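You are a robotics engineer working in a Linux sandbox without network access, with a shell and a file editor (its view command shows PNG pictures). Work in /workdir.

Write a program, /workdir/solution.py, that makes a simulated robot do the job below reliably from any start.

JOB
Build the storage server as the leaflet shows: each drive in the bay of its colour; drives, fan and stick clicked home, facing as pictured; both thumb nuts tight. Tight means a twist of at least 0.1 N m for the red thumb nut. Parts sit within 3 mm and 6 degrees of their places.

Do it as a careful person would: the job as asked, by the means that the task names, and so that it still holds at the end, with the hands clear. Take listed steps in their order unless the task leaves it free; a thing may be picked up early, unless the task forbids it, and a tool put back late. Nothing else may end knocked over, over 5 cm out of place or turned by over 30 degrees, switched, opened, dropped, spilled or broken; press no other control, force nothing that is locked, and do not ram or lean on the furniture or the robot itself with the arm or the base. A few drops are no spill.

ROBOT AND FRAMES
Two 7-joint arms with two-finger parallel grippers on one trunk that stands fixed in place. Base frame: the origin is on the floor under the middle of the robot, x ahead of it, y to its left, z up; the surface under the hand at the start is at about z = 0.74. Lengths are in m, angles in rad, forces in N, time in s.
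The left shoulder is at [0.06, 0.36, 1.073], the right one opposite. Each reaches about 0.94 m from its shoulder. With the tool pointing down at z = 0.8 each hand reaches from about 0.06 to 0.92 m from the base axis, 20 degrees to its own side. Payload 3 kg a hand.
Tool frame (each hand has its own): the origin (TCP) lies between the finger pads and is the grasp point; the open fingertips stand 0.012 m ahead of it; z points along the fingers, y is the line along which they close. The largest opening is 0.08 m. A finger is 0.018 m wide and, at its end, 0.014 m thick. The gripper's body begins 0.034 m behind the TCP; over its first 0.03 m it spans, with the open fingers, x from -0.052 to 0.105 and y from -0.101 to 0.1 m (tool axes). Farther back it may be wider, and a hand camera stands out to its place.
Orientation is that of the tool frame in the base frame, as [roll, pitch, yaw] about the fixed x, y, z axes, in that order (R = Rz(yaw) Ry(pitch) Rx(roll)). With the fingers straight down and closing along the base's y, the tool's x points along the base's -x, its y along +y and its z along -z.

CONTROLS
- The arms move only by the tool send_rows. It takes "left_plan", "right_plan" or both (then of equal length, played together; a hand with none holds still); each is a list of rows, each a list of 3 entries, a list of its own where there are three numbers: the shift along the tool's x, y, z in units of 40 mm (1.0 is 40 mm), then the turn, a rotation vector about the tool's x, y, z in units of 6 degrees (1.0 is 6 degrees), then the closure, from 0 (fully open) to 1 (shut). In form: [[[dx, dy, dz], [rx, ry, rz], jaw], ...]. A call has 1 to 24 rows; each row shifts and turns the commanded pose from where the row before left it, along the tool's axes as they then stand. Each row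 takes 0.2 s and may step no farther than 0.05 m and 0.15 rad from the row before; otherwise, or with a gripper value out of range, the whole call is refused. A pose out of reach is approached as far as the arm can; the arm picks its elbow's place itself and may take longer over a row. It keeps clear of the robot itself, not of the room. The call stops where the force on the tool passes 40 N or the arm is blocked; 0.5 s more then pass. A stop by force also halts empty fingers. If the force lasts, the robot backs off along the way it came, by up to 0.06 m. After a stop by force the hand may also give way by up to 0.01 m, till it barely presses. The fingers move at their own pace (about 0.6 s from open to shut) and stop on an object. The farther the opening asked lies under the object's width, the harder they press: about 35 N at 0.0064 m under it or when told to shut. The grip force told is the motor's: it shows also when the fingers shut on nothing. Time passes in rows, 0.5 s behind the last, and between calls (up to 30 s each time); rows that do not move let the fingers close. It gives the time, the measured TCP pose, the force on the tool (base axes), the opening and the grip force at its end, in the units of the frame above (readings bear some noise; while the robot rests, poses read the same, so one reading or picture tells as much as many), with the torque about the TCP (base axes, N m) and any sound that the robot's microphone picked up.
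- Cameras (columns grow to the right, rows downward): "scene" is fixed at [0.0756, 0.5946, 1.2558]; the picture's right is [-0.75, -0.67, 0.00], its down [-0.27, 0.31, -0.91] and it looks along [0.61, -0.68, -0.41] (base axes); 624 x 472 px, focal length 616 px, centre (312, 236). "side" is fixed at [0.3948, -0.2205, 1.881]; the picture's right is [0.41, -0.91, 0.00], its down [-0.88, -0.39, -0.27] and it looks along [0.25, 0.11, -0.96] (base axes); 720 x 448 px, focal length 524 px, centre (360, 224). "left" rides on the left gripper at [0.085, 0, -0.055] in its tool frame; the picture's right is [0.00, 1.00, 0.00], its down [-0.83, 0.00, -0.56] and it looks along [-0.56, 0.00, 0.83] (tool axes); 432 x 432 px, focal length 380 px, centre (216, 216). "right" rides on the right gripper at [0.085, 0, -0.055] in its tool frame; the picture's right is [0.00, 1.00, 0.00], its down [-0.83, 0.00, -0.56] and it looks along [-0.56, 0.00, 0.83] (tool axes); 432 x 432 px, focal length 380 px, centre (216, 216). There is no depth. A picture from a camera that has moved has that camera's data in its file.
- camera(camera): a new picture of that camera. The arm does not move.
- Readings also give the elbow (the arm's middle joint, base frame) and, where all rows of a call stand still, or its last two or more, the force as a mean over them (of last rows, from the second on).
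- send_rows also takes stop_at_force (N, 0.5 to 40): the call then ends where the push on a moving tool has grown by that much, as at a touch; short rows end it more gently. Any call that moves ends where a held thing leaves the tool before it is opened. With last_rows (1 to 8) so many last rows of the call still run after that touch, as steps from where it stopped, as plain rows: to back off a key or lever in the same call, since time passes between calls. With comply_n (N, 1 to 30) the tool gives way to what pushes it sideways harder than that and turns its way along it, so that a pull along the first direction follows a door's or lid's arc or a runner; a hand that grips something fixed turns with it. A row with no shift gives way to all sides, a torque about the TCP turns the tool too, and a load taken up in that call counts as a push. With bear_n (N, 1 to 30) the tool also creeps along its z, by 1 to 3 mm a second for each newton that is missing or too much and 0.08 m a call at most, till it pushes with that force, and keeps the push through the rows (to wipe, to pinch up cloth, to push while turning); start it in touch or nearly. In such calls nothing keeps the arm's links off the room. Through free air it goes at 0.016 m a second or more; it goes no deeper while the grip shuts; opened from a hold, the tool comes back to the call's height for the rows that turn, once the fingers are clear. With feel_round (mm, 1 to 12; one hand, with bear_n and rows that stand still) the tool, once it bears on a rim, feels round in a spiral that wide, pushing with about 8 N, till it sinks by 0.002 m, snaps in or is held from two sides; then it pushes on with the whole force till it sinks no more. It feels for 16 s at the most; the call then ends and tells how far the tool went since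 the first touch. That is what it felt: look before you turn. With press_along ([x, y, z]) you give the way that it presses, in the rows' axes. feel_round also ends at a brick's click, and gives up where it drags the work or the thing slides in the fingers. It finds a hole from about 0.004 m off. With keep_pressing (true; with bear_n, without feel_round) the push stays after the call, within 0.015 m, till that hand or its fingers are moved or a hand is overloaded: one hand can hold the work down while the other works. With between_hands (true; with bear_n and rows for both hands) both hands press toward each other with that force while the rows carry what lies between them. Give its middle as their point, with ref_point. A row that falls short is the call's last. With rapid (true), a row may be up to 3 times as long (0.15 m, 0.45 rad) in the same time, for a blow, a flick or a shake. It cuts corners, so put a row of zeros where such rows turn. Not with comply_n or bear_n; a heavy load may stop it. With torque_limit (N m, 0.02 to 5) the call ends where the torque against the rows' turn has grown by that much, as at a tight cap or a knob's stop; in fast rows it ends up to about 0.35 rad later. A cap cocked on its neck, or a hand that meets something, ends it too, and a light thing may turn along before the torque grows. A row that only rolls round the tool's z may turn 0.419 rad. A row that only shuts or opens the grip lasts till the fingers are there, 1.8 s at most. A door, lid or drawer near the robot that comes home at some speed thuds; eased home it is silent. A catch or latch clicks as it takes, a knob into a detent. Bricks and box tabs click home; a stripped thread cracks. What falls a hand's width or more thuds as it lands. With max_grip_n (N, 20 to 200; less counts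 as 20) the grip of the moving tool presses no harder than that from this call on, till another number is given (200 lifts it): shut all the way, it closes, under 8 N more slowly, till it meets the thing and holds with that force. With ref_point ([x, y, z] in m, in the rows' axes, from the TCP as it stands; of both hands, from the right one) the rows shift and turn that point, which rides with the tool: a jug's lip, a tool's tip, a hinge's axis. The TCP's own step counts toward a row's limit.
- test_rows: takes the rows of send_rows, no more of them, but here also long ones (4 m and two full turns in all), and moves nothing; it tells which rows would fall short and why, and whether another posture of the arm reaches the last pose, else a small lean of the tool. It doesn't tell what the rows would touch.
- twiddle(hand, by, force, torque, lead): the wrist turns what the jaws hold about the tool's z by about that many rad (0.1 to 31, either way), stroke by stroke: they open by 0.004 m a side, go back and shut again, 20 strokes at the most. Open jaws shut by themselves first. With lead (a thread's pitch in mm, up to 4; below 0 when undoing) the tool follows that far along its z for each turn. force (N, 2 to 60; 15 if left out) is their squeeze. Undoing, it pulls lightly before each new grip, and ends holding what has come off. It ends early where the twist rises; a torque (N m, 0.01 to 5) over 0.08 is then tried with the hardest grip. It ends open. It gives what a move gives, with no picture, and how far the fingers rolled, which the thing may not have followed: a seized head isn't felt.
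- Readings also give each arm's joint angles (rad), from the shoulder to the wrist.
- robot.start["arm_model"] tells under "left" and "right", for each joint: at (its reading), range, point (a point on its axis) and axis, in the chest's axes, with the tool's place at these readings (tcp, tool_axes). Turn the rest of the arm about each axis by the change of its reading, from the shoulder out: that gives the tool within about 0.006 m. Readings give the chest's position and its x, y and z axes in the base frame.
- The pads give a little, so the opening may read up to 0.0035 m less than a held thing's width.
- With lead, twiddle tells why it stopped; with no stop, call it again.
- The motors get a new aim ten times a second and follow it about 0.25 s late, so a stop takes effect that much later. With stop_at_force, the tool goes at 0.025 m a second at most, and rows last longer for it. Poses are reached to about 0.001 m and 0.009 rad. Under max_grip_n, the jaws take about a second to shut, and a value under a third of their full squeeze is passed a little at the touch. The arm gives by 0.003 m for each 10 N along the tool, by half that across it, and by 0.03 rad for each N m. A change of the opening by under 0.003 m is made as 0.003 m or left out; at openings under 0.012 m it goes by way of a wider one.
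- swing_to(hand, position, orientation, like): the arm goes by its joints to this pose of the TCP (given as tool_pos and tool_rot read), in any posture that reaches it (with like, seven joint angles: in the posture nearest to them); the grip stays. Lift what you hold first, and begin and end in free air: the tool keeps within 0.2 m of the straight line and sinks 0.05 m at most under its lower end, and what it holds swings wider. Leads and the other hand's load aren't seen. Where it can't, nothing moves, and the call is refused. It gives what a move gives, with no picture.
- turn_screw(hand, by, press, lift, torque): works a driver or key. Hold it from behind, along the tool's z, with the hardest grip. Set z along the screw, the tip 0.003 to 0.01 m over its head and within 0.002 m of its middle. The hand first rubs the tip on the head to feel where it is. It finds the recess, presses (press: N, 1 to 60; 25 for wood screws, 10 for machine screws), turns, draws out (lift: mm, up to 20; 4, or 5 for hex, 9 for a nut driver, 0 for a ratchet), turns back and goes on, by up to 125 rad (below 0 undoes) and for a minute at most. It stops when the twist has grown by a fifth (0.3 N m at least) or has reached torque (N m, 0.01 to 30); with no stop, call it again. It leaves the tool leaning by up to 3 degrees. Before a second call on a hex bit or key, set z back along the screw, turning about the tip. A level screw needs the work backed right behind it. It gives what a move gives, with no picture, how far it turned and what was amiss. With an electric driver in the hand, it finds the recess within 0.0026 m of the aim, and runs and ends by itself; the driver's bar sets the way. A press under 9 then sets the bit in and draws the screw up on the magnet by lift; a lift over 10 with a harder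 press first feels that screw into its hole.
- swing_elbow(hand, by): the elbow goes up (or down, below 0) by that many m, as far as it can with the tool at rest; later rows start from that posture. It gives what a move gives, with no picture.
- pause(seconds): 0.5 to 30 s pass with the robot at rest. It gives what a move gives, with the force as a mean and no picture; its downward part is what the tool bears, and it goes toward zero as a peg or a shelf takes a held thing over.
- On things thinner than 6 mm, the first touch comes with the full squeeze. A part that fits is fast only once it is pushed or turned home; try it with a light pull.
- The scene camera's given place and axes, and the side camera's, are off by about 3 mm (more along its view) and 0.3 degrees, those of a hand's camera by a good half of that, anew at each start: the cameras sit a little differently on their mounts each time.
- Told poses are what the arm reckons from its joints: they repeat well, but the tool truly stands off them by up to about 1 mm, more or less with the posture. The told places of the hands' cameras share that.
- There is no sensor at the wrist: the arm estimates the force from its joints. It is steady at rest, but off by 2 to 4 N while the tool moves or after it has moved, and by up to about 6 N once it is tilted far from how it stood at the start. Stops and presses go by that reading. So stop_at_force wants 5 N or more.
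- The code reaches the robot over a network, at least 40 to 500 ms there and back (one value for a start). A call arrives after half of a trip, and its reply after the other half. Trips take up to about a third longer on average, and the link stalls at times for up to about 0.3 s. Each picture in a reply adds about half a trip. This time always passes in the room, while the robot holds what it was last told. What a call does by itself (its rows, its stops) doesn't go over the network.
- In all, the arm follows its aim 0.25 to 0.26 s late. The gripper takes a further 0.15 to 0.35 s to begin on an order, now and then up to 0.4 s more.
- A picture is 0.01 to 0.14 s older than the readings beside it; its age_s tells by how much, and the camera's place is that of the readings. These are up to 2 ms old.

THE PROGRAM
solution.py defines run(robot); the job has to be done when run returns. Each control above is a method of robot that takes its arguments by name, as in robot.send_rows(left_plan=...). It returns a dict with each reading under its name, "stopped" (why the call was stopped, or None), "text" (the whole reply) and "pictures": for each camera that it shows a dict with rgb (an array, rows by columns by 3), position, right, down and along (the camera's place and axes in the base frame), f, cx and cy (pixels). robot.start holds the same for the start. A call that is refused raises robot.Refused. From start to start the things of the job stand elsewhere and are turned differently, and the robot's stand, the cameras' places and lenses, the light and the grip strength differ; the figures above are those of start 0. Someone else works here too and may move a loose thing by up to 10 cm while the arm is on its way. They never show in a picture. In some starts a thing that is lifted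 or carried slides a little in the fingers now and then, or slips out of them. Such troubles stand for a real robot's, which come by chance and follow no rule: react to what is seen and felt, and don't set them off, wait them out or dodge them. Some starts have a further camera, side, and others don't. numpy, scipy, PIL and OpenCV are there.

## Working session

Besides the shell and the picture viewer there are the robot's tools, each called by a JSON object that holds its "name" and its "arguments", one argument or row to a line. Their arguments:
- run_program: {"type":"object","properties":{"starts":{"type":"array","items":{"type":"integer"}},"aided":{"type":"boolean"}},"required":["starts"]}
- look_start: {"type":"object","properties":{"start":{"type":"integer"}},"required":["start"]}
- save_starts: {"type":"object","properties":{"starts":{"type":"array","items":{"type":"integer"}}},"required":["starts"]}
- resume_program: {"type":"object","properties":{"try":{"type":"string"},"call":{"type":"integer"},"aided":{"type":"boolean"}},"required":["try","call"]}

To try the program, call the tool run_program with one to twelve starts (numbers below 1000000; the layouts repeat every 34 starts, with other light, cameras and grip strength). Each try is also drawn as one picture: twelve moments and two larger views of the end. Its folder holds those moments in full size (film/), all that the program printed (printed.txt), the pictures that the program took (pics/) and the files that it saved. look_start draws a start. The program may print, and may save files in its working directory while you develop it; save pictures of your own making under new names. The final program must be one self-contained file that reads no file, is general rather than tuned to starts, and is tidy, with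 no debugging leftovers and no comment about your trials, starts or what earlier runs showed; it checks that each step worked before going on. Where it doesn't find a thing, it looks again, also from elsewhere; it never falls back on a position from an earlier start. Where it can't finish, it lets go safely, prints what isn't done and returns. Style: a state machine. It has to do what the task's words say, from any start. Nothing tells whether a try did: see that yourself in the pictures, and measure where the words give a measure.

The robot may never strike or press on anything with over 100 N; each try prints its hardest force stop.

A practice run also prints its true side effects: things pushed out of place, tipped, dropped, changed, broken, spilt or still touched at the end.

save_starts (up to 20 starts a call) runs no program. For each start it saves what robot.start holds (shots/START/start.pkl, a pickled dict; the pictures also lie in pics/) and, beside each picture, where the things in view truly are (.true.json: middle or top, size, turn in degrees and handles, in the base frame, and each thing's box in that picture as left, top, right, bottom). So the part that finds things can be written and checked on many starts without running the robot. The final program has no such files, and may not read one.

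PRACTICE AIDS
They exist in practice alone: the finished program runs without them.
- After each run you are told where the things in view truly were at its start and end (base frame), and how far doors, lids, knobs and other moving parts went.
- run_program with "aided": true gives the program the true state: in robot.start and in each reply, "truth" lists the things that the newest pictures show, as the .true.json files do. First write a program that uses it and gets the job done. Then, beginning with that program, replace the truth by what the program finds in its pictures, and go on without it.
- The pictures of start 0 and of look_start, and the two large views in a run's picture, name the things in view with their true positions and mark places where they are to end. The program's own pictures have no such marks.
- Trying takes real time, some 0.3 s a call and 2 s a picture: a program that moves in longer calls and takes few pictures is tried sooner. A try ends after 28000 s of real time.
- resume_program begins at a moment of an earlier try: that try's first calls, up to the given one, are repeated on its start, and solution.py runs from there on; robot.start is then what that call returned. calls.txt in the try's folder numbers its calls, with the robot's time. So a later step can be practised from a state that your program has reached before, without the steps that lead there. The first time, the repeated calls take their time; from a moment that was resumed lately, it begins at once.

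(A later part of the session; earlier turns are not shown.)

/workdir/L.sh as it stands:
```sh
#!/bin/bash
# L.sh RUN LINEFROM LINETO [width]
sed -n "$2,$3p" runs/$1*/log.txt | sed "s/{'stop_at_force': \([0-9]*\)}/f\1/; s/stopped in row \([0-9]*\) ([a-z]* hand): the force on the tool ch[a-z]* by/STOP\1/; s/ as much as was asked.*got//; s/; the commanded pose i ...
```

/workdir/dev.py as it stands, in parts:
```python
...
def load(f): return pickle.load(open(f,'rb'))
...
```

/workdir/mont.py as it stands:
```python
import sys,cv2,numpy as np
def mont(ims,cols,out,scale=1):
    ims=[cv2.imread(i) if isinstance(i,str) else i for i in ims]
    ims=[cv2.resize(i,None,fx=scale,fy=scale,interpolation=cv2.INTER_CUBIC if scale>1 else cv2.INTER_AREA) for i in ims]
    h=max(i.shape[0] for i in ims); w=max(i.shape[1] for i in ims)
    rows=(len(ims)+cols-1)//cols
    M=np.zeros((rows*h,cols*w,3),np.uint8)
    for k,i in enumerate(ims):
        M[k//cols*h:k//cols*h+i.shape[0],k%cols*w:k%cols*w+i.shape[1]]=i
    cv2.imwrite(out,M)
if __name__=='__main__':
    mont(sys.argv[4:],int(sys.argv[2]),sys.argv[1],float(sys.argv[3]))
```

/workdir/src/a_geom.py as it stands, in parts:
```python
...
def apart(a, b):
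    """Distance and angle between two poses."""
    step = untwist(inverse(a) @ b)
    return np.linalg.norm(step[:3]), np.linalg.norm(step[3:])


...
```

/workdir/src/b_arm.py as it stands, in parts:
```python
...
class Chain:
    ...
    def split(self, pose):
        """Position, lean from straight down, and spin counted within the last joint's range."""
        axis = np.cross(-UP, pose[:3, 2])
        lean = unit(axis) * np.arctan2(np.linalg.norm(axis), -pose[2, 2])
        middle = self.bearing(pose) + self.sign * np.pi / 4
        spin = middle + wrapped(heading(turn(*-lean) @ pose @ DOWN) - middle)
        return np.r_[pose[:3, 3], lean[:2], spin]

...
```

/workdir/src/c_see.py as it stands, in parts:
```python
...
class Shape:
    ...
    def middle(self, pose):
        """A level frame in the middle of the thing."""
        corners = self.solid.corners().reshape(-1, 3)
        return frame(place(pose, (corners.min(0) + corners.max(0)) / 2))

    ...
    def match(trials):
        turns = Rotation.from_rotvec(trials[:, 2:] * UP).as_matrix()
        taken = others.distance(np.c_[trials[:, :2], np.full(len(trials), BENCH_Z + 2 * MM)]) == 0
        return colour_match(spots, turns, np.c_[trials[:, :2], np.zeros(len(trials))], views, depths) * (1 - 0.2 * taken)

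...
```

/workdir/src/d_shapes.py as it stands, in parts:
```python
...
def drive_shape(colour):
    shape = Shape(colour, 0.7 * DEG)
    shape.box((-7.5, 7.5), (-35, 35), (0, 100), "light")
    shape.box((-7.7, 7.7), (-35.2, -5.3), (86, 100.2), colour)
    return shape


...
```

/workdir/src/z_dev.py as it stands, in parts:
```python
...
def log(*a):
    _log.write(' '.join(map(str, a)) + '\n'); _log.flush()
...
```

{"name": "run_program", "arguments": {
  "starts": [89,73,84,93,71,83,90,91,99,88,85,96],
  "aided": true
}}

```text
start 89: the program ran to its end; ended at 903 s after 337 calls; force stops 0; side effects: none; picture: runs/033_start89/film.png
truly, at the start (base frame, m): server chassis middle [0.755, -0.062, 0.812], turned -100.0 degrees; dust filter middle [0.775, 0.195, 0.792], turned -90.0 degrees; clear side panel middle [0.636, -0.37, 0.795], turned -90.0 degrees; clear side panel middle [0.684, -0.37, 0.795], turned -90.0 degrees; server lid middle [0.822, -0.377, 0.754], turned -85.0 degrees; red taped drive middle [0.66, 0.161, 0.794], turned -90.0 degrees; yellow taped drive middle [0.66, 0.255, 0.794], turned -90.0 degrees; green taped drive middle [0.66, 0.114, 0.794], turned -90.0 degrees; blue taped drive middle [0.66, 0.208, 0.794], turned -90.0 degrees; server fan middle [0.888, 0.224, 0.752], turned -128.0 degrees; red thumb nut middle [0.605, -0.066, 0.747], turned 53.0 degrees; red thumb nut middle [0.892, -0.117, 0.747], turned -8.0 degrees; purple boot stick middle [0.76, 0.255, 0.765], turned -90.0 degrees
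truly, at the end (base frame, m): server chassis middle [0.653, -0.075, 0.812], turned -90.0 degrees; dust filter middle [0.668, 0.01, 0.817], turned -90.0 degrees; clear side panel middle [0.613, -0.076, 0.819], turned -90.0 degrees; clear side panel middle [0.722, -0.075, 0.819], turned -90.0 degrees; server lid middle [0.667, -0.076, 0.886], turned -89.0 degrees; red taped drive middle [0.667, -0.027, 0.82], turned -89.0 degrees; yellow taped drive middle [0.667, -0.059, 0.82], turned -89.0 degrees; green taped drive middle [0.668, -0.091, 0.82], turned -90.0 degrees; blue taped drive middle [0.668, -0.123, 0.82], turned -89.0 degrees; server fan middle [0.668, -0.162, 0.808], turned -90.0 degrees; red thumb nut middle [0.661, 0.359, 0.747], turned 54.0 degrees; red thumb nut middle [1.003, -0.367, 0.749], turned -180.0 degrees; purple boot stick middle [0.76, 0.255, 0.765], turned -90.0 degrees
truly, parts that move: shipping carton right flap turns from 0 (shut) to 200 (open) degrees: 150 at the start, 150 to 150 on the way, 150 at the end
SURVEY: not found: leaflet
SURVEY: not found: leaflet
PLACE: the right hand did not arrive: stopped in row 17 (right hand): the held thing left the tool; the commanded pose is now the measured one
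PICK: the jaws did not get round the fan
PICK: the jaws did not get round the fan
PICK: the jaws did not get round the fan
CHOOSE: no way to take the thumb nut
CHOOSE: no way to take the thumb nut
CHOOSE: no way to take the thumb nut
CHOOSE: no way to take the thumb nut
CHOOSE: no way to take the thumb nut
CHOOSE: no way to take the thumb nut
CHOOSE: no way to take the thumb nut
CHOOSE: no way to take the thumb nut
CHOOSE: no way to take the thumb nut
Not done: thumb nut, thumb nut, boot stick

start 73: the program ran to its end; ended at 333 s after 122 calls; force stops 1, the hardest at 40 N; side effects: none; picture: runs/033_start73/film.png
truly, at the start (base frame, m): server chassis middle [0.754, -0.11, 0.812], turned -90.0 degrees; dust filter middle [0.775, 0.145, 0.792], turned -90.0 degrees; clear side panel middle [0.636, -0.42, 0.795], turned -90.0 degrees; clear side panel middle [0.684, -0.42, 0.795], turned -90.0 degrees; server lid middle [0.914, -0.437, 0.754], turned 178.0 degrees; red taped drive middle [0.66, 0.111, 0.794], turned -90.0 degrees; yellow taped drive middle [0.66, 0.205, 0.794], turned -90.0 degrees; green taped drive middle [0.66, 0.064, 0.794], turned -90.0 degrees; blue taped drive middle [0.66, 0.158, 0.794], turned -90.0 degrees; server fan middle [0.86, 0.242, 0.755], turned 27.0 degrees; red thumb nut middle [0.62, -0.025, 0.747], turned -156.0 degrees; red thumb nut middle [0.897, -0.12, 0.747], turned -46.0 degrees; purple boot stick middle [0.76, 0.205, 0.765], turned -90.0 degrees
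truly, at the end (base frame, m): server chassis middle [0.772, -0.173, 0.812], turned -91.0 degrees; dust filter middle [0.775, 0.145, 0.792], turned -90.0 degrees; clear side panel middle [0.636, -0.42, 0.795], turned -90.0 degrees; clear side panel middle [0.684, -0.42, 0.795], turned -90.0 degrees; server lid middle [0.914, -0.437, 0.754], turned 178.0 degrees; red taped drive middle [0.66, 0.111, 0.794], turned -90.0 degrees; yellow taped drive middle [0.66, 0.205, 0.794], turned -90.0 degrees; green taped drive middle [0.66, 0.064, 0.794], turned -90.0 degrees; blue taped drive middle [0.785, -0.222, 0.82], turned -91.0 degrees; server fan middle [0.86, 0.242, 0.755], turned 27.0 degrees; red thumb nut middle [0.62, -0.025, 0.747], turned -156.0 degrees; red thumb nut middle [0.897, -0.12, 0.747], turned -46.0 degrees; purple boot stick middle [0.76, 0.205, 0.765], turned -90.0 degrees
SLIDE: the chassis stuck: stopped in row 5 (right hand): the force on the tool passed its limit at 40 N (the readings are from after the stop); the commanded pose is now the measured one
PLACE: the right hand could not rise: out of reach
PLACE: the right hand met something on its way down
PLACE: the right hand met something on its way down
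PLACE: the right hand met something on its way down
PLACE: the right hand met something on its way down
PLACE: the right hand met something on its way down
PLACE: the right hand met something on its way down
PLACE: the right hand met something on its way down
PLACE: the right hand met something on its way down
PLACE: the right hand met something on its way down
PLACE: the right hand met something on its way down
PLACE: the right hand met something on its way down
PLACE: the right hand met something on its way down
PLACE: the right hand met something on its way down
Not done: blue drive, green drive, yellow drive, red drive, fan, dust filter, side panel, side panel, lid, thumb nut, thumb nut, boot stick

start 84: the program ran to its end; ended at 815 s after 302 calls; force stops 2, the hardest at 40 N; side effects: none; picture: runs/033_start84/film.png
truly, at the start (base frame, m): server chassis middle [0.79, -0.085, 0.812], turned 59.0 degrees; dust filter middle [0.775, 0.195, 0.792], turned -90.0 degrees; clear side panel middle [0.636, -0.37, 0.795], turned -90.0 degrees; clear side panel middle [0.684, -0.37, 0.795], turned -90.0 degrees; server lid middle [0.796, -0.449, 0.754], turned 84.0 degrees; red taped drive middle [0.66, 0.161, 0.794], turned -90.0 degrees; yellow taped drive middle [0.66, 0.255, 0.794], turned -90.0 degrees; green taped drive middle [0.66, 0.114, 0.794], turned -90.0 degrees; blue taped drive middle [0.66, 0.208, 0.794], turned -90.0 degrees; server fan middle [0.775, 0.13, 0.784], turned -90.0 degrees; red thumb nut middle [0.877, 0.121, 0.747], turned 161.0 degrees; red thumb nut middle [0.598, -0.416, 0.747], turned 121.0 degrees; purple boot stick middle [0.76, 0.255, 0.765], turned -90.0 degrees
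truly, at the end (base frame, m): server chassis middle [0.653, -0.082, 0.812], turned -86.0 degrees; dust filter middle [0.775, 0.195, 0.792], turned -90.0 degrees; clear side panel middle [0.636, -0.37, 0.795], turned -90.0 degrees; clear side panel middle [0.684, -0.37, 0.795], turned -90.0 degrees; server lid middle [0.796, -0.449, 0.754], turned 84.0 degrees; red taped drive middle [0.66, 0.161, 0.794], turned -90.0 degrees; yellow taped drive middle [0.666, -0.065, 0.82], turned -86.0 degrees; green taped drive middle [0.668, -0.097, 0.82], turned -86.0 degrees; blue taped drive middle [0.671, -0.129, 0.82], turned -86.0 degrees; server fan middle [0.775, 0.13, 0.784], turned -90.0 degrees; red thumb nut middle [0.877, 0.121, 0.747], turned 161.0 degrees; red thumb nut middle [0.598, -0.416, 0.747], turned 121.0 degrees; purple boot stick middle [0.76, 0.255, 0.765], turned -90.0 degrees
SLIDE: the chassis stuck: stopped in row 13 (right hand): the force on the tool passed its limit at 40 N (the readings are from after the stop); the commanded pose is now the measured one
PLACE: the left hand could not rise: stopped in row 2 (left hand): the force on the tool passed its limit at 40 N (the readings are from after the stop); the commanded pose is now the measured one
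SURVEY: not found: yellow drive
SURVEY: not found: yellow drive
SURVEY: not found: yellow drive
SURVEY: not found: yellow drive
SURVEY: not found: yellow drive
SURVEY: not found: yellow drive
SURVEY: not found: yellow drive
Not done: yellow drive, red drive, fan, dust filter, side panel, side panel, lid, thumb nut, thumb nut, boot stick

start 93: the program ran to its end; ended at 153 s after 38 calls; force stops 0; side effects: none; picture: runs/033_start93/film.png
truly, at the start (base frame, m): server chassis middle [0.827, -0.084, 0.812], turned -85.0 degrees; dust filter middle [0.775, 0.195, 0.792], turned -90.0 degrees; clear side panel middle [0.636, -0.37, 0.795], turned -90.0 degrees; clear side panel middle [0.684, -0.37, 0.795], turned -90.0 degrees; server lid middle [0.861, -0.382, 0.754], turned -98.0 degrees; red taped drive middle [0.66, 0.161, 0.794], turned -90.0 degrees; yellow taped drive middle [0.66, 0.255, 0.794], turned -90.0 degrees; green taped drive middle [0.66, 0.114, 0.794], turned -90.0 degrees; blue taped drive middle [0.66, 0.208, 0.794], turned -90.0 degrees; server fan middle [0.648, -0.061, 0.752], turned -135.0 degrees; red thumb nut middle [0.655, 0.023, 0.747], turned -16.0 degrees; red thumb nut middle [0.646, -0.2, 0.747], turned -100.0 degrees; purple boot stick middle [0.76, 0.255, 0.765], turned -90.0 degrees
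truly, at the end (base frame, m): server chassis middle [0.827, -0.084, 0.812], turned -85.0 degrees; dust filter middle [0.775, 0.195, 0.792], turned -90.0 degrees; clear side panel middle [0.636, -0.37, 0.795], turned -90.0 degrees; clear side panel middle [0.684, -0.37, 0.795], turned -90.0 degrees; server lid middle [0.861, -0.382, 0.754], turned -98.0 degrees; red taped drive middle [0.66, 0.161, 0.794], turned -90.0 degrees; yellow taped drive middle [0.66, 0.255, 0.794], turned -90.0 degrees; green taped drive middle [0.66, 0.114, 0.794], turned -90.0 degrees; blue taped drive middle [0.66, 0.208, 0.794], turned -90.0 degrees; server fan middle [0.589, 0.016, 0.752], turned -107.0 degrees; red thumb nut middle [0.655, 0.023, 0.747], turned -16.0 degrees; red thumb nut middle [0.646, -0.2, 0.747], turned -100.0 degrees; purple boot stick middle [0.76, 0.255, 0.765], turned -90.0 degrees
CHOOSE: no way to move the fan
CHOOSE: no way to move the fan
CHOOSE: no way to move the fan
CHOOSE: no way to move the fan
CHOOSE: no way to move the fan
CHOOSE: no way to move the fan
CHOOSE: no way to move the fan
CHOOSE: no way to move the fan
CHOOSE: no way to move the fan
CHOOSE: no way to move the fan
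CHOOSE: no way to move the fan
CHOOSE: no way to move the fan
CHOOSE: no way to move the fan
CHOOSE: no way to move the fan
CHOOSE: no way to move the fan
CHOOSE: no way to move the fan
CHOOSE: no way to move the fan
Not done: blue drive, green drive, yellow drive, red drive, fan, dust filter, side panel, side panel, lid, thumb nut, thumb nut, boot stick

start 71: the program ran to its end; ended at 1237 s after 368 calls; force stops 2, the hardest at 48 N; side effects: none; picture: runs/033_start71/film.png
truly, at the start (base frame, m): server chassis middle [0.683, -0.069, 0.812], turned -92.0 degrees; dust filter middle [0.725, 0.195, 0.792], turned -90.0 degrees; clear side panel middle [0.586, -0.37, 0.795], turned -90.0 degrees; clear side panel middle [0.634, -0.37, 0.795], turned -90.0 degrees; server lid middle [0.786, -0.403, 0.754], turned -108.0 degrees; red taped drive middle [0.61, 0.161, 0.794], turned -90.0 degrees; yellow taped drive middle [0.61, 0.255, 0.794], turned -90.0 degrees; green taped drive middle [0.61, 0.114, 0.794], turned -90.0 degrees; blue taped drive middle [0.61, 0.208, 0.794], turned -90.0 degrees; server fan middle [0.843, 0.198, 0.752], turned -90.0 degrees; red thumb nut middle [0.836, -0.014, 0.747], turned 153.0 degrees; red thumb nut middle [0.548, 0.043, 0.747], turned 9.0 degrees; purple boot stick middle [0.71, 0.255, 0.765], turned -90.0 degrees
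truly, at the end (base frame, m): server chassis middle [0.603, -0.078, 0.812], turned -89.0 degrees; dust filter middle [0.617, 0.006, 0.817], turned -89.0 degrees; clear side panel middle [0.563, -0.08, 0.819], turned -89.0 degrees; clear side panel middle [0.669, -0.077, 0.819], turned -89.0 degrees; server lid middle [0.618, -0.077, 0.886], turned -89.0 degrees; red taped drive middle [0.616, -0.03, 0.82], turned -88.0 degrees; yellow taped drive middle [0.617, -0.062, 0.82], turned -89.0 degrees; green taped drive middle [0.618, -0.094, 0.82], turned -89.0 degrees; blue taped drive middle [0.618, -0.126, 0.82], turned -89.0 degrees; server fan middle [0.619, -0.165, 0.808], turned -89.0 degrees; red thumb nut middle [0.62, -0.195, 0.883], turned -12.0 degrees; red thumb nut middle [0.615, 0.039, 0.883], turned -98.0 degrees; purple boot stick middle [0.54, -0.165, 0.789], turned -88.0 degrees
truly, parts that move: shipping carton right flap turns from 0 (shut) to 200 (open) degrees: 150 at the start, 150 to 150 on the way, 150 at the end
SURVEY: not found: dust filter
PLACE: the dust filter did not go in
PLACE: the dust filter did not go in
The server is built.

start 83: the program ran to its end; ended at 782 s after 295 calls; force stops 0; side effects: none; picture: runs/033_start83/film.png
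truly, at the start (base frame, m): server chassis middle [0.737, -0.163, 0.812], turned -175.0 degrees; dust filter middle [0.725, 0.145, 0.792], turned -90.0 degrees; clear side panel middle [0.586, -0.42, 0.795], turned -90.0 degrees; clear side panel middle [0.634, -0.42, 0.795], turned -90.0 degrees; server lid middle [0.789, -0.423, 0.754], turned -103.0 degrees; red taped drive middle [0.61, 0.111, 0.794], turned -90.0 degrees; yellow taped drive middle [0.61, 0.205, 0.794], turned -90.0 degrees; green taped drive middle [0.61, 0.064, 0.794], turned -90.0 degrees; blue taped drive middle [0.61, 0.158, 0.794], turned -90.0 degrees; server fan middle [0.577, -0.016, 0.752], turned 173.0 degrees; red thumb nut middle [0.683, -0.008, 0.747], turned 12.0 degrees; red thumb nut middle [0.67, -0.37, 0.747], turned -161.0 degrees; purple boot stick middle [0.71, 0.205, 0.765], turned -90.0 degrees
truly, at the end (base frame, m): server chassis middle [0.602, -0.123, 0.812], turned -94.0 degrees; dust filter middle [0.621, -0.039, 0.816], turned -94.0 degrees; clear side panel middle [0.586, -0.42, 0.795], turned -90.0 degrees; clear side panel middle [0.635, -0.424, 0.804], turned -90.0 degrees; server lid middle [0.789, -0.423, 0.754], turned -103.0 degrees; red taped drive middle [0.619, -0.076, 0.82], turned -94.0 degrees; yellow taped drive middle [0.617, -0.108, 0.82], turned -94.0 degrees; green taped drive middle [0.614, -0.14, 0.82], turned -94.0 degrees; blue taped drive middle [0.612, -0.172, 0.82], turned -93.0 degrees; server fan middle [0.61, -0.21, 0.808], turned -94.0 degrees; red thumb nut middle [0.534, 0.199, 0.747], turned -94.0 degrees; red thumb nut middle [0.67, -0.37, 0.747], turned -161.0 degrees; purple boot stick middle [0.71, 0.205, 0.765],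 turned -90.0 degrees
PLACE: the thumb nut slipped out
PLACE: the right hand met something on its way down
PLACE: the right hand met something on its way down
PLACE: the side panel did not go in
PLACE: the right hand met something on its way down
PLACE: the right hand met something on its way down
PLACE: the right hand met something on its way down
PLACE: the side panel did not go in
PLACE: the right hand met something on its way down
PLACE: the right hand met something on its way down
PLACE: the right hand met something on its way down
PLACE: the right hand met something on its way down
PLACE: the right hand met something on its way down
PLACE: the right hand met something on its way down
PLACE: the right hand met something on its way down
PLACE: the right hand met something on its way down
Not done: side panel, side panel, lid, thumb nut, thumb nut, boot stick

start 90: the program ran to its end; ended at 1505 s after 491 calls; force stops 3, the hardest at 40 N; side effects: wnas nut1 on the floor; picture: runs/033_start90/film.png
truly, at the start (base frame, m): server chassis middle [0.768, -0.08, 0.812], turned -90.0 degrees; dust filter middle [0.775, 0.195, 0.792], turned -90.0 degrees; clear side panel middle [0.636, -0.37, 0.795], turned -90.0 degrees; clear side panel middle [0.684, -0.37, 0.795], turned -90.0 degrees; server lid middle [0.821, -0.437, 0.754], turned -71.0 degrees; red taped drive middle [0.66, 0.161, 0.794], turned -90.0 degrees; yellow taped drive middle [0.66, 0.255, 0.794], turned -90.0 degrees; green taped drive middle [0.66, 0.114, 0.794], turned -90.0 degrees; blue taped drive middle [0.66, 0.208, 0.794], turned -90.0 degrees; server fan middle [0.626, 0.038, 0.752], turned 77.0 degrees; red thumb nut middle [0.895, -0.216, 0.747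], turned -131.0 degrees; red thumb nut middle [0.625, -0.15, 0.747], turned 166.0 degrees; purple boot stick middle [0.76, 0.255, 0.765], turned -90.0 degrees
truly, at the end (base frame, m): server chassis middle [0.654, -0.08, 0.812], turned -90.0 degrees; dust filter middle [0.668, 0.005, 0.816], turned -90.0 degrees; clear side panel middle [0.617, -0.081, 0.819], turned -90.0 degrees; clear side panel middle [0.719, -0.079, 0.819], turned -90.0 degrees; server lid middle [0.669, -0.08, 0.886], turned -90.0 degrees; red taped drive middle [0.668, -0.032, 0.82], turned -89.0 degrees; yellow taped drive middle [0.668, -0.064, 0.82], turned -89.0 degrees; green taped drive middle [0.668, -0.096, 0.82], turned -89.0 degrees; blue taped drive middle [0.668, -0.128, 0.82], turned -89.0 degrees; server fan middle [0.669, -0.167, 0.808], turned -90.0 degrees; red thumb nut middle [0.669, -0.197, 0.883], turned -104.0 degrees; red thumb nut middle [-0.938, -1.381, 0.009], turned -14.0 degrees; purple boot stick middle [0.76, 0.255, 0.765], turned -90.0 degrees
truly, parts that move: shipping carton right flap turns from 0 (shut) to 200 (open) degrees: 150 at the start, 150 to 150 on the way, 150 at the end
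PICK: the jaws did not get round the fan
PICK: the jaws did not get round the fan
PICK: the jaws did not get round the fan
PLACE: the right hand did not arrive: stopped in row 10 (right hand): the held thing left the tool; the commanded pose is now the measured one
SURVEY: not found: thumb nut
SURVEY: not found: thumb nut
SURVEY: not found: thumb nut
SURVEY: not found: thumb nut
SURVEY: not found: thumb nut
SURVEY: not found: thumb nut
SURVEY: not found: thumb nut
Not done: thumb nut, boot stick

start 91: the program ran to its end; ended at 482 s after 193 calls; force stops 0; side effects: wnas nut1 on the floor; picture: runs/033_start91/film.png
truly, at the start (base frame, m): server chassis middle [0.805, -0.115, 0.812], turned -78.0 degrees; dust filter middle [0.775, 0.145, 0.792], turned -90.0 degrees; clear side panel middle [0.636, -0.42, 0.795], turned -90.0 degrees; clear side panel middle [0.684, -0.42, 0.795], turned -90.0 degrees; server lid middle [0.927, -0.49, 0.754], turned 39.0 degrees; red taped drive middle [0.66, 0.111, 0.794], turned -90.0 degrees; yellow taped drive middle [0.66, 0.205, 0.794], turned -90.0 degrees; green taped drive middle [0.66, 0.064, 0.794], turned -90.0 degrees; blue taped drive middle [0.66, 0.158, 0.794], turned -90.0 degrees; server fan middle [0.623, 0.271, 0.755], turned 91.0 degrees; red thumb nut middle [0.618, -0.014, 0.747], turned -152.0 degrees; red thumb nut middle [0.655, -0.229, 0.747], turned 2.0 degrees; purple boot stick middle [0.76, 0.205, 0.765], turned -90.0 degrees
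truly, at the end (base frame, m): server chassis middle [0.805, -0.115, 0.812], turned -78.0 degrees; dust filter middle [0.775, 0.145, 0.792], turned -90.0 degrees; clear side panel middle [0.636, -0.42, 0.795], turned -90.0 degrees; clear side panel middle [0.684, -0.42, 0.795], turned -90.0 degrees; server lid middle [0.927, -0.49, 0.754], turned 39.0 degrees; red taped drive middle [0.66, 0.111, 0.794], turned -90.0 degrees; yellow taped drive middle [0.66, 0.205, 0.794], turned -90.0 degrees; green taped drive middle [0.66, 0.064, 0.794], turned -90.0 degrees; blue taped drive middle [0.66, 0.158, 0.794], turned -90.0 degrees; server fan middle [0.623, 0.271, 0.755], turned 91.0 degrees; red thumb nut middle [0.618, -0.014, 0.747], turned -152.0 degrees; purple boot stick middle [0.76, 0.205, 0.765], turned -90.0 degrees
PLACE: the right hand did not arrive: stopped in row 6 (right hand): the held thing left the tool; the commanded pose is now the measured one
SURVEY: not found: thumb nut
SURVEY: not found: thumb nut
SURVEY: not found: thumb nut
SURVEY: not found: thumb nut
SURVEY: not found: thumb nut
SURVEY: not found: thumb nut
SURVEY: not found: thumb nut
Not done: blue drive, green drive, yellow drive, red drive, fan, dust filter, side panel, side panel, lid, thumb nut, thumb nut, boot stick

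start 99: the program ran to its end; ended at 1208 s after 335 calls; force stops 0; side effects: none; picture: runs/033_start99/film.png
truly, at the start (base frame, m): server chassis middle [0.732, -0.128, 0.812], turned -83.0 degrees; dust filter middle [0.775, 0.145, 0.792], turned -90.0 degrees; clear side panel middle [0.636, -0.42, 0.795], turned -90.0 degrees; clear side panel middle [0.684, -0.42, 0.795], turned -90.0 degrees; server lid middle [0.94, -0.491, 0.754], turned -4.0 degrees; red taped drive middle [0.66, 0.111, 0.794], turned -90.0 degrees; yellow taped drive middle [0.66, 0.205, 0.794], turned -90.0 degrees; green taped drive middle [0.66, 0.064, 0.794], turned -90.0 degrees; blue taped drive middle [0.66, 0.158, 0.794], turned -90.0 degrees; server fan middle [0.657, 0.262, 0.755], turned 90.0 degrees; red thumb nut middle [0.597, -0.215, 0.747], turned 59.0 degrees; red thumb nut middle [0.875, -0.182, 0.747], turned -102.0 degrees; purple boot stick middle [0.76, 0.205, 0.765], turned -90.0 degrees
truly, at the end (base frame, m): server chassis middle [0.656, -0.131, 0.812], turned -88.0 degrees; dust filter middle [0.669, -0.045, 0.818], turned -88.0 degrees; clear side panel middle [0.618, -0.132, 0.819], turned -88.0 degrees; clear side panel middle [0.721, -0.129, 0.819], turned -88.0 degrees; server lid middle [0.67, -0.131, 0.886], turned 92.0 degrees; red taped drive middle [0.668, -0.082, 0.82], turned -88.0 degrees; yellow taped drive middle [0.669, -0.114, 0.82], turned -88.0 degrees; green taped drive middle [0.67, -0.146, 0.82], turned -88.0 degrees; blue taped drive middle [0.671, -0.178, 0.82], turned -88.0 degrees; server fan middle [0.673, -0.217, 0.808], turned -88.0 degrees; red thumb nut middle [0.666, -0.013, 0.883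], turned 153.0 degrees; red thumb nut middle [0.674, -0.247, 0.883], turned 130.0 degrees; purple boot stick middle [0.594, -0.218, 0.789], turned -88.0 degrees
truly, parts that move: shipping carton right flap turns from 0 (shut) to 200 (open) degrees: 150 at the start, 150 to 150 on the way, 150 at the end
PICK: the jaws did not get round the fan
The server is built.

start 88: the program ran to its end; ended at 763 s after 293 calls; force stops 3, the hardest at 44 N; side effects: none; picture: runs/033_start88/film.png
truly, at the start (base frame, m): server chassis middle [0.67, -0.123, 0.812], turned -103.0 degrees; dust filter middle [0.725, 0.145, 0.792], turned -90.0 degrees; clear side panel middle [0.586, -0.42, 0.795], turned -90.0 degrees; clear side panel middle [0.634, -0.42, 0.795], turned -90.0 degrees; server lid middle [0.906, -0.515, 0.754], turned 18.0 degrees; red taped drive middle [0.61, 0.111, 0.794], turned -90.0 degrees; yellow taped drive middle [0.61, 0.205, 0.794], turned -90.0 degrees; green taped drive middle [0.61, 0.064, 0.794], turned -90.0 degrees; blue taped drive middle [0.61, 0.158, 0.794], turned -90.0 degrees; server fan middle [0.61, 0.263, 0.755], turned 90.0 degrees; red thumb nut middle [0.796, 0.129, 0.747], turned 99.0 degrees; red thumb nut middle [0.534, -0.252, 0.747], turned -178.0 degrees; purple boot stick middle [0.71, 0.205, 0.765], turned -90.0 degrees
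truly, at the end (base frame, m): server chassis middle [0.604, -0.127, 0.812], turned -91.0 degrees; dust filter middle [0.725, 0.145, 0.792], turned -90.0 degrees; clear side panel middle [0.586, -0.42, 0.795], turned -90.0 degrees; clear side panel middle [0.634, -0.42, 0.795], turned -90.0 degrees; server lid middle [0.906, -0.515, 0.754], turned 18.0 degrees; red taped drive middle [0.619, -0.08, 0.82], turned -91.0 degrees; yellow taped drive middle [0.618, -0.112, 0.82], turned -91.0 degrees; green taped drive middle [0.618, -0.144, 0.82], turned -91.0 degrees; blue taped drive middle [0.618, -0.176, 0.82], turned -91.0 degrees; server fan middle [0.612, -0.215, 0.814], turned -91.0 degrees; red thumb nut middle [0.796, 0.129, 0.747], turned 99.0 degrees; red thumb nut middle [0.734, -0.434, 0.747], turned -88.0 degrees; purple boot stick middle [0.71, 0.205, 0.765], turned -90.0 degrees
PRESS: the fan did not click home
SURVEY: not found: fan
SURVEY: not found: fan
SURVEY: not found: fan
SURVEY: not found: fan
SURVEY: not found: fan
SURVEY: not found: fan
Not done: fan, dust filter, side panel, side panel, lid, thumb nut, thumb nut, boot stick

start 85: the program ran to its end; ended at 1280 s after 369 calls; force stops 2, the hardest at 40 N; side effects: none; picture: runs/033_start85/film.png
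truly, at the start (base frame, m): server chassis middle [0.753, -0.174, 0.812], turned 171.0 degrees; dust filter middle [0.775, 0.095, 0.792], turned -90.0 degrees; clear side panel middle [0.636, -0.47, 0.795], turned -90.0 degrees; clear side panel middle [0.684, -0.47, 0.795], turned -90.0 degrees; server lid middle [0.823, -0.546, 0.754], turned 99.0 degrees; red taped drive middle [0.66, 0.061, 0.794], turned -90.0 degrees; yellow taped drive middle [0.66, 0.155, 0.794], turned -90.0 degrees; green taped drive middle [0.66, 0.014, 0.794], turned -90.0 degrees; blue taped drive middle [0.66, 0.108, 0.794], turned -90.0 degrees; server fan middle [0.668, 0.239, 0.755], turned 90.0 degrees; red thumb nut middle [0.882, -0.329, 0.747], turned -138.0 degrees; red thumb nut middle [0.578, -0.145, 0.747], turned 46.0 degrees; purple boot stick middle [0.76, 0.155, 0.765], turned -90.0 degrees
truly, at the end (base frame, m): server chassis middle [0.652, -0.178, 0.812], turned -93.0 degrees; dust filter middle [0.671, -0.094, 0.817], turned -93.0 degrees; clear side panel middle [0.614, -0.177, 0.819], turned -93.0 degrees; clear side panel middle [0.72, -0.182, 0.819], turned -93.0 degrees; server lid middle [0.666, -0.179, 0.886], turned 87.0 degrees; red taped drive middle [0.668, -0.131, 0.82], turned -93.0 degrees; yellow taped drive middle [0.666, -0.163, 0.82], turned -93.0 degrees; green taped drive middle [0.665, -0.195, 0.82], turned -93.0 degrees; blue taped drive middle [0.663, -0.227, 0.82], turned -93.0 degrees; server fan middle [0.661, -0.266, 0.808], turned -93.0 degrees; red thumb nut middle [0.66, -0.296, 0.883], turned 60.0 degrees; red thumb nut middle [0.671, -0.062, 0.883], turned -5.0 degrees; purple boot stick middle [0.583, -0.26, 0.789], turned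 -93.0 degrees
truly, parts that move: shipping carton right flap turns from 0 (shut) to 200 (open) degrees: 150 at the start, 150 to 150 on the way, 150 at the end
SLIDE: the chassis stuck: stopped in row 22 (right hand): the force on the tool passed its limit at 40 N (the readings are from after the stop); the commanded pose is now the measured one
PICK: the jaws did not get round the fan
The server is built.

start 96: the program ran to its end; ended at 1252 s after 342 calls; force stops 1, the hardest at 40 N; side effects: none; picture: runs/033_start96/film.png
truly, at the start (base frame, m): server chassis middle [0.629, 0.017, 0.812], turned 89.0 degrees; dust filter middle [0.725, 0.295, 0.792], turned -90.0 degrees; clear side panel middle [0.586, -0.27, 0.795], turned -90.0 degrees; clear side panel middle [0.634, -0.27, 0.795], turned -90.0 degrees; server lid middle [0.826, -0.362, 0.754], turned -50.0 degrees; red taped drive middle [0.61, 0.261, 0.794], turned -90.0 degrees; yellow taped drive middle [0.61, 0.355, 0.794], turned -90.0 degrees; green taped drive middle [0.61, 0.214, 0.794], turned -90.0 degrees; blue taped drive middle [0.61, 0.308, 0.794], turned -90.0 degrees; server fan middle [0.812, 0.078, 0.752], turned -91.0 degrees; red thumb nut middle [0.541, 0.178, 0.747], turned 136.0 degrees; red thumb nut middle [0.785, -0.034, 0.747], turned -99.0 degrees; purple boot stick middle [0.71, 0.355, 0.765], turned -90.0 degrees
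truly, at the end (base frame, m): server chassis middle [0.603, 0.019, 0.812], turned -94.0 degrees; dust filter middle [0.623, 0.103, 0.816], turned -94.0 degrees; clear side panel middle [0.562, 0.022, 0.819], turned -94.0 degrees; clear side panel middle [0.671, 0.015, 0.819], turned -94.0 degrees; server lid middle [0.617, 0.019, 0.886], turned -94.0 degrees; red taped drive middle [0.62, 0.066, 0.82], turned -93.0 degrees; yellow taped drive middle [0.618, 0.034, 0.82], turned -93.0 degrees; green taped drive middle [0.616, 0.002, 0.82], turned -93.0 degrees; blue taped drive middle [0.613, -0.03, 0.82], turned -94.0 degrees; server fan middle [0.611, -0.068, 0.808], turned -94.0 degrees; red thumb nut middle [0.624, 0.135, 0.883], turned 61.0 degrees; red thumb nut middle [0.609, -0.098, 0.883], turned -143.0 degrees; purple boot stick middle [0.532, -0.061, 0.789], turned -94.0 degrees
truly, parts that move: shipping carton right flap turns from 0 (shut) to 200 (open) degrees: 150 at the start, 150 to 150 on the way, 150 at the end
The server is built.
```

```bash
cd /workdir; tail -qn1 runs/033*/log.txt; for s in 89 83 90 91; do echo == $s; grep -n -B7 "TROUBLE.*\(left the tool\|slipped\)" runs/033_start$s/log.txt | grep -v "picture\|locate" | sed "s/; the commanded pose.*//; s/  */ /g" | cut -c1-190 | head -14; done
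```

```text
END done=12 real 1151s cpu 52s sim 1237s
END done=0 real 362s cpu 29s sim 333s
END done=6 real 714s cpu 39s sim 782s
END done=2 real 624s cpu 66s sim 815s
END done=12 real 1198s cpu 50s sim 1280s
END done=4 real 636s cpu 66s sim 763s
END done=9 real 738s cpu 48s sim 903s
END done=10 real 1188s cpu 55s sim 1505s
END done=0 real 369s cpu 31s sim 482s
END done=0 real 193s cpu 36s sim 152s
END done=12 real 1153s cpu 44s sim 1252s
END done=12 real 1142s cpu 46s sim 1208s
== 89
141- #90 t251 r 6 {'stop_at_force': 10} p[ 891.4 -116.9 16.1] F[-0.6 -0.7 -0.3] gap37.2/0 
142- #91 t252 r 2 p[ 891.6 -116.9 16.3] F[-0.7 -1. 0. ] gap17.3/18 
143- #92 t256 r 14 p[ 891.3 -116.8 191.4] F[ 0.2 -2. -0.3] gap17.3/18 
144-PLACE thumb nut
145- #93 t259 r 24 p[ 813.9 -258.7 191.2] F[ 0.9 -0.6 -1. ] gap10.3/0 heard: thud | stopped in row 17 (right hand): the held thing left the tool
146:TROUBLE the right hand did not arrive: stopped in row 17 (right hand): the held thing left the tool
== 83
102- #54 t151 l 2 p[683.3 -9.3 13.9] F[ 1.7 0.9 -1.6] gap17.5/18 
103- #55 t154 l 14 p[682.7 -9.5 188.1] F[ 1.3 -0.5 -2.2] gap17.5/18 
104-PLACE thumb nut
105- #56 t158 l 16 p[552.3 267.3 188.5] F[ 2.2 -0.5 -0.7] gap17.5/18 
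107- gauge thumb nut 0.54 (553.3,267.0,174.5 h0.1 l0.0) d[ 0.4 -0.2 0. ][0.1 0.6 0. ] 0.0s
108- #58 t161 l 17 {'stop_at_force': 8} p[552.4 269.3 130.5] F[ 1.3 0.6 -0.9] gap10.1/0 heard: thud | stopped in row 8 (left hand): the held thing left the tool
109:TROUBLE the thumb nut slipped out
== 90
535- #329 t1096 r 6 {'stop_at_force': 10} p[ 605.8 -562.6 13.2] F[ 1. -0.2 -0.3] gap38.0/0 
536- #330 t1097 r 2 p[ 605.7 -562.6 13.3] F[ 1.1 -0.2 -0.1] gap17.5/23 
537- #331 t1101 r 14 p[ 606.5 -563.3 188.6] F[1. 0.3 0.1] gap17.5/23 
538-PLACE thumb nut
539- #332 t1103 r 24 p[ 626.7 -352.9 228.1] F[ 3.2 -3.4 -0.5] gap9.9/0 heard: thud, thud, thud, thud | stopped in row 10 (right hand): the held thing left the tool
540:TROUBLE the right hand did not arrive: stopped in row 10 (right hand): the held thing left the tool
== 91
57- #31 t102 r 6 {'stop_at_force': 10} p[ 656.7 -227.3 12.8] F[0.1 0.5 2.6] gap37.6/0 
58- #32 t104 r 2 p[ 656.6 -227.3 12.8] F[0. 0.5 2.6] gap17.1/22 
59- #33 t107 r 14 p[ 656.6 -227.6 188.4] F[-0.1 -0.2 -0.4] gap17.1/23 
60-PLACE thumb nut
61- #34 t109 r 8 p[ 749.5 -360.6 188.3] F[0.2 0.2 0.3] gap9.1/0 heard: thud | stopped in row 6 (right hand): the held thing left the tool
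62:TROUBLE the right hand did not arrive: stopped in row 6 (right hand): the held thing left the tool
```

```bash
cd /workdir && cat > held.py <<'E'
"""true minus believed position of held things (tool frame), where large"""
from dev import *
import os
tot=0
for d in sorted(glob.glob(f'runs/{sys.argv[1]}_*')):
    out=[]
    L=open(d+'/log.txt').read().split('\n'); held={}
    for i,l in enumerate(L):
        m=re.match(r'   #(\d+) picture',l)
        if m and i+1<len(L) and 'gauge' in L[i+1]:
            n=int(m.group(1)); name=re.match(r'\s+gauge (.*?) [01]\.',L[i+1]).group(1)
            v=load(f'{d}/v{n:03d}.pkl'); T=v['tool']
            cands=[p for nm,p,lost in v['things'] if nm==name]; p=min(cands,key=lambda p:apart(p,T)[0])
            sh={'fan':fan_shape,'dust filter':filter_shape,'side panel':panel_shape,'lid':lid_shape,'thumb nut':nut_shape,'boot stick':stick_shape}.get(name,lambda:drive_shape('red'))()
            mid=sh.middle(p)[:3,3]
            key=name.split()[-1] if 'drive' not in name else name.split()[0]+' taped'
            tr=[t for t in v['truth'] if key in t['name']]
            if not tr: continue
            c=min((np.array(t['centre']) for t in tr),key=lambda c:np.linalg.norm(c-mid))
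            e=(c-mid)@T[:3,:3]*1000; tot+=1
            if np.abs(e).max()>float(sys.argv[2]): out.append(f'#{n} {name} {e.round(0)}')
    print(d[5:],'; '.join(out))
print(tot)
E
python held.py 033 3.2 | cut -c1-400; python held.py 030 3.2 | cut -c1-400; grep -h "gap[0-9.]*/[1-9][0-9]" runs/033_start83/log.txt | grep -o "gap[0-9.]*/[0-9]*" | awk -F'[p/]' '{printf "%d/%d\n",$2+0.5,$3}' | sort | uniq -c | sort -rn | head -12 | tr '\n' ' '
```

```text
033_start71 #117 green drive [3. 1. 1.]; #227 dust filter [-5.  0. -2.]
033_start73 #73 blue drive [12. -0.  0.]; #77 blue drive [14.  0. -0.]; #80 blue drive [14. -1.  0.]; #84 blue drive [14. -0.  0.]; #87 blue drive [14.  0.  0.]; #91 blue drive [14. -0. -0.]; #95 blue drive [14. -1. -0.]; #99 blue drive [14. -0.  0.]; #103 blue drive [14. -0.  0.]; #106 blue drive [16. -1. -0.]; #109 blue drive [15. -0. -0.]; #113 blue drive [14. -1. -0.]; #117 blue drive [16.  0.
033_start83 #207 dust filter [3. 1. 3.]; #230 side panel [ 3.  0. 13.]; #234 side panel [ 3.  0. 14.]; #237 side panel [ 6. -1. 18.]; #239 side panel [ 3. -1. 14.]; #245 side panel [ 8.  2. 19.]; #248 side panel [ 8.  0. 19.]; #251 side panel [ 7.  1. 19.]; #255 side panel [ 7. -0. 18.]; #257 side panel [ 7.  1. 19.]; #263 side panel [ 3. -1. 13.]; #267 side panel [ 3. -0. 13.]; #271 side panel [ 
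033_start84 
033_start85 #196 fan [-4. -0.  5.]; #288 side panel [4. 0. 6.]; #290 side panel [4. 0. 6.]
033_start88 
033_start89 #287 side panel [4. 0. 0.]; #289 side panel [4. 0. 1.]
033_start90 #121 thumb nut [ 6.  0. -6.]
033_start91 
033_start93 
033_start96 
033_start99 
259
030_start34 #135 fan [-1.  0.  7.]
030_start40 #285 thumb nut [ 4. -1.  0.]
030_start46 #229 side panel [3. 1. 2.]; #237 side panel [5. 1. 3.]; #239 side panel [4. 1. 4.]; #245 side panel [5. 1. 5.]; #247 side panel [ 5. -0.  4.]; #253 side panel [5. 1. 4.]; #255 side panel [5. 0. 5.]; #261 side panel [5. 1. 5.]; #263 side panel [5. 1. 5.]; #269 side panel [5. 0. 4.]; #271 side panel [5. 0. 4.]
030_start58 
125
     45 2/24      16 70/19       8 6/24       8 0/19       7 25/24       6 70/20       4 70/24       4 25/20       4 0/17       3 18/18       3 0/18       2 79/24 
```

```bash
cd /workdir && for s in 73 84 85; do echo == $s; n=$(grep -n "chassis stuck" runs/033_start$s/log.txt | head -1 | cut -d: -f1); ./L.sh 033_start$s $((n-13)) $((n+6)) 190; done; grep "locate bench\|locate rack\|locate panel rack" runs/033_start73/log.txt | head -4 | cut -c1-120
```

```text
== 73
 #27 t96 r 19 p[767.6 -95.3 184.9] F[-0.4 -1.1 0.6] gap79.9/0 
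 locate chassis True [0.67] (767.8,-110.9,-0.1 h-90.3 l0.1) d[0.4 -0.3 -0.3][-0.1 0. -0. ]
 #29 t101 r 10 f10 p[767.9 -94.6 98. ] F[0.6 -0.8 2.6] gap79.9/0 
 locate chassis True [0.58] (767.8,-110.8,-0.4 h-90.2 l0.1) d[-0.1 -0.1 -0.2][0. -0. 0.1]
 #31 t104 r 6 f10 p[767.9 -94.7 57.6] F[-0.2 -1.5 0.9] gap79.9/0 
 #32 t106 r 2 p[767.1 -94.7 57. ] F[-8.1 -0.4 5. ] gap76.9/42 
 #33 t107 r 5 p[775.1 -102.3 55.8] F[0.7 -3. 1.6] gap76.9/42 stopped in row 5 (right hand): the force on the tool passed its limit at 40 N (the readings are from after the stop)
 #34 t109 r 2 p[774.9 -102.7 55.8] F[-1.2 0.2 0.9] gap79.9/0 
 #35 t112 r 12 p[775.4 -101.6 186.9] F[0.7 1. 0.2] gap79.9/0 
 locate chassis True [0.67] (774.7,-116.5,-0.6 h-90.2 l0.3) d[-1.4 -0.3 1.1][0. -0.3 -0.1]
TROUBLE the chassis stuck: stopped in row 5 (right hand): the force on the tool passed its limit at 40 N (the readings are from after the stop)
RECOVER 
CHOOSE 
SLIDE 
 #37 t114 r 2 p[774.9 -100.8 186.9] F[-0.4 -0.8 0.2] gap79.9/0 
 locate chassis True [0.67] (774.4,-116.5,-0.8 h-90.2 l0.2) d[-0. -0.3 -0.1][-0. -0.1 -0. ]
== 84
 locate chassis True [0.68] (778.4,-79.1,0.6 h59.0 l0.1) d[-0.7 -1.1 2.1][-0. 0. -0.]
 #29 t104 r 10 f10 p[786.8 -65.6 98.1] F[0.3 -0.1 0.4] gap80.1/0 
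 locate chassis True [0.6] (778.5,-78.8,0.6 h59.0 l0.1) d[0.3 0. -0. ][-0.1 -0. 0. ]
 #31 t108 r 6 f10 p[786.3 -65.1 57.9] F[-0.6 1.3 2.7] gap80.1/0 
 #32 t110 r 2 p[786.3 -64.8 58.3] F[-0.1 0.1 1.3] gap77.0/30 
 #33 t115 r 24 p[772.6 -81.5 56.8] F[3.3 -3.6 0.8] gap79.8/31 
 #34 t118 r 24 p[770.1 -89.1 56.7] F[-0.5 0.9 2. ] gap79.8/31 stopped in row 13 (right hand): the force on the tool passed its limit at 40 N (the readings are from after the stop)
 #35 t120 r 2 p[770.1 -89.1 56.9] F[0.6 0.3 1.7] gap80.1/0 
 #36 t123 r 12 p[770.5 -88.4 187. ] F[0.1 -1. 1.3] gap80.1/0 
 locate chassis True [0.27, 0.67] (754.9,-84.7,0.7 h-17.9 l0.1) d[1. -5.1 1.7][-0.2 -0. 17. ]
TROUBLE the chassis stuck: stopped in row 13 (right hand): the force on the tool passed its limit at 40 N (the readings are from after the stop)
RECOVER 
CHOOSE 
SLIDE 
 #38 t130 r 24 p[747.6 -82.2 186.4] F[0.1 -0.5 1.9] gap80.1/0 
 #39 t133 r 9 p[739.3 -79.7 187. ] F[0.1 -0.7 -0.5] gap80.1/0 
== 85
 #51 t165 r 17 p[766. -188.5 189.3] F[0.5 -0.5 -0.7] gap80.0/0 
 locate chassis True [0.71] (749.6,-187.7,-0.7 h171.2 l0.1) d[0.9 1.1 -2.1][0. -0.1 -0.2]
 #53 t170 r 10 f10 p[764.9 -190.8 97.1] F[-1.2 0.2 -0.3] gap80.0/0 
 locate chassis True [0.6] (750.1,-187.6,0.3 h171.2 l0.1) d[-0.5 -0.2 1. ][0. 0. -0.]
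 #55 t173 r 6 f10 p[765.8 -189.7 57.9] F[-0.4 -0.9 -0.8] gap80.0/0 
 #56 t175 r 2 p[765.9 -189.8 57.9] F[-0.4 -1.7 -0.8] gap76.9/36 
 #57 t180 r 24 p[760.3 -175.4 56.2] F[-6.2 -1.3 -1.5] gap79.8/36 stopped in row 22 (right hand): the force on the tool passed its limit at 40 N (the readings are from after the stop)
 #58 t181 r 2 p[760.3 -175.2 56.4] F[-0.4 -0.9 -1.9] gap80.0/0 
 #59 t184 r 12 p[761. -175.6 186.3] F[-0.9 0. -2.3] gap80.0/0 
 locate chassis True [0.32, 0.72] (746.5,-183.9,-0.1 h-151.8 l0.0) d[-0.1 -3.8 1.4][0.1 -0. -17.2]
TROUBLE the chassis stuck: stopped in row 22 (right hand): the force on the tool passed its limit at 40 N (the readings are from after the stop)
RECOVER thumb nut
CHOOSE 
SLIDE 
 #61 t187 r 3 p[761. -176. 187.2] F[-0.7 -1.2 -0.9] gap80.0/0 
 locate chassis True [0.71] (746.5,-183.9,0.2 h-151.8 l0.1) d[-0. 0. 0.2][0.1 -0. 0. ]
      locate bench True [0.0, 0.63] (680.6,-150.5,0.0 h-89.7 l0.1) d 7.5s
      locate panel rack False [0.0, 0.48] (0.0,0.0,-740.0 h-90.0 l0.0) d[0. 0. 0.][0. 0. 0.] 7.3s
      locate rack True [0.0, 0.64] (661.0,135.3,0.0 h-90.3 l0.0) d 10.2s
      locate panel rack True [0.0, 0.7] (659.7,-420.1,0.1 h-90.1 l0.1) d 5.4s
```

```bash
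cd /workdir && cat ov.py | head -40; ls runs/033_start73/v0[01]*.pkl; for s in 71 73 83 84 85 88 89 90 91 93 96 99; do echo -n "$s: "; grep -m40 "locate \(bench\|leaflet\|rack\|panel rack\|chassis\|dust\|boot\)" runs/033_start$s/log.txt | head -8 | sed 's/ *locate //; s/ (.*//; s/\[0.0, /[/; s/True //' | tr '\n' ' '; echo; done
```

```text
"""ov.py RUN N[,N..] name [scale] : overlay of the believed pose after that picture"""
from dev import *
def getview(run,n):
    d=load(f'runs/{run}/v{int(n):03d}.pkl'); v=View(d['pic'],d['camera'],Boxes(*d['blockers'])); v.rgb=d['pic']['rgb']; v.d=d; return v
class _R:
    class Refused(Exception): pass
def world(d):
    r=_R(); r.start=load('shots/0/start.pkl'); w=World(Link(r))
    for t,(n,p,l) in zip(w.things,d['things']): t.local,t.lost=p,l
    return w
if __name__=='__main__':
    ims=[]
    for n in sys.argv[2].split(','):
        v=getview(sys.argv[1],n); w=world(v.d)
        names=sys.argv[3].split(',') if len(sys.argv)>3 else []
        items=[(t.shape,t.pose) for t in w.things if not t.lost and any(k in t.name for k in names)]
        ims.append(overlay(v,items,float(sys.argv[4]) if len(sys.argv)>4 else 2))
    mont(ims,min(len(ims),int(sys.argv[5]) if len(sys.argv)>5 else 2),"tmp/a.png")
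runs/033_start73/v004.pkl
runs/033_start73/v006.pkl
runs/033_start73/v011.pkl
runs/033_start73/v013.pkl
runs/033_start73/v015.pkl
runs/033_start73/v017.pkl
71: bench [0.78] leaflet [0.64] chassis [0.65] panel rack [0.78] dust filter False [0.51, 0.22] boot stick [0.39] rack [0.65] dust filter False [0.59, 0.14] 
73: bench [0.63] leaflet [0.51] chassis [0.65] panel rack False [0.48] dust filter False [0.57, 0.14] boot stick [0.37] rack [0.64] panel rack [0.7] 
83: bench [0.76] leaflet [0.63] chassis [0.66] panel rack [0.82] dust filter [0.65] boot stick [0.39] rack [0.7] chassis [0.69] 
84: bench [0.75] leaflet [0.68] chassis [0.67] panel rack [0.78] dust filter [0.61] boot stick [0.4] rack [0.62] chassis [0.68] 
85: bench [0.8] leaflet [0.66] chassis [0.69] panel rack [0.78] dust filter [0.62] boot stick [0.48] rack [0.73] chassis [0.71] 
88: bench [0.7] leaflet [0.66] chassis [0.67] panel rack [0.82] dust filter [0.67] boot stick [0.39] rack [0.68] chassis [0.71] 
89: bench [0.8] leaflet False [0.12] chassis [0.67] panel rack [0.77] dust filter [0.67] boot stick [0.48] rack [0.69] leaflet False [0.13] 
90: bench [0.73] leaflet [0.56] chassis [0.66] panel rack [0.79] dust filter False [0.59, 0.11] boot stick [0.43] rack [0.68] dust filter [0.68] 
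91: bench [0.71] leaflet [0.55] chassis [0.65] panel rack [0.74] dust filter [0.6] boot stick [0.42] rack [0.67] 
93: bench [0.82] leaflet [0.76] chassis [0.7] panel rack [0.81] dust filter [0.61] boot stick [0.45] rack [0.7] 
96: bench [0.77] leaflet [0.67] chassis [0.71] panel rack [0.83] dust filter [0.68] boot stick [0.43] rack [0.77] chassis [0.73] 
99: bench [0.61] leaflet [0.66] chassis [0.68] panel rack [0.79] dust filter False [0.57, 0.11] boot stick [0.38] rack [0.64] dust filter [0.7] 
```

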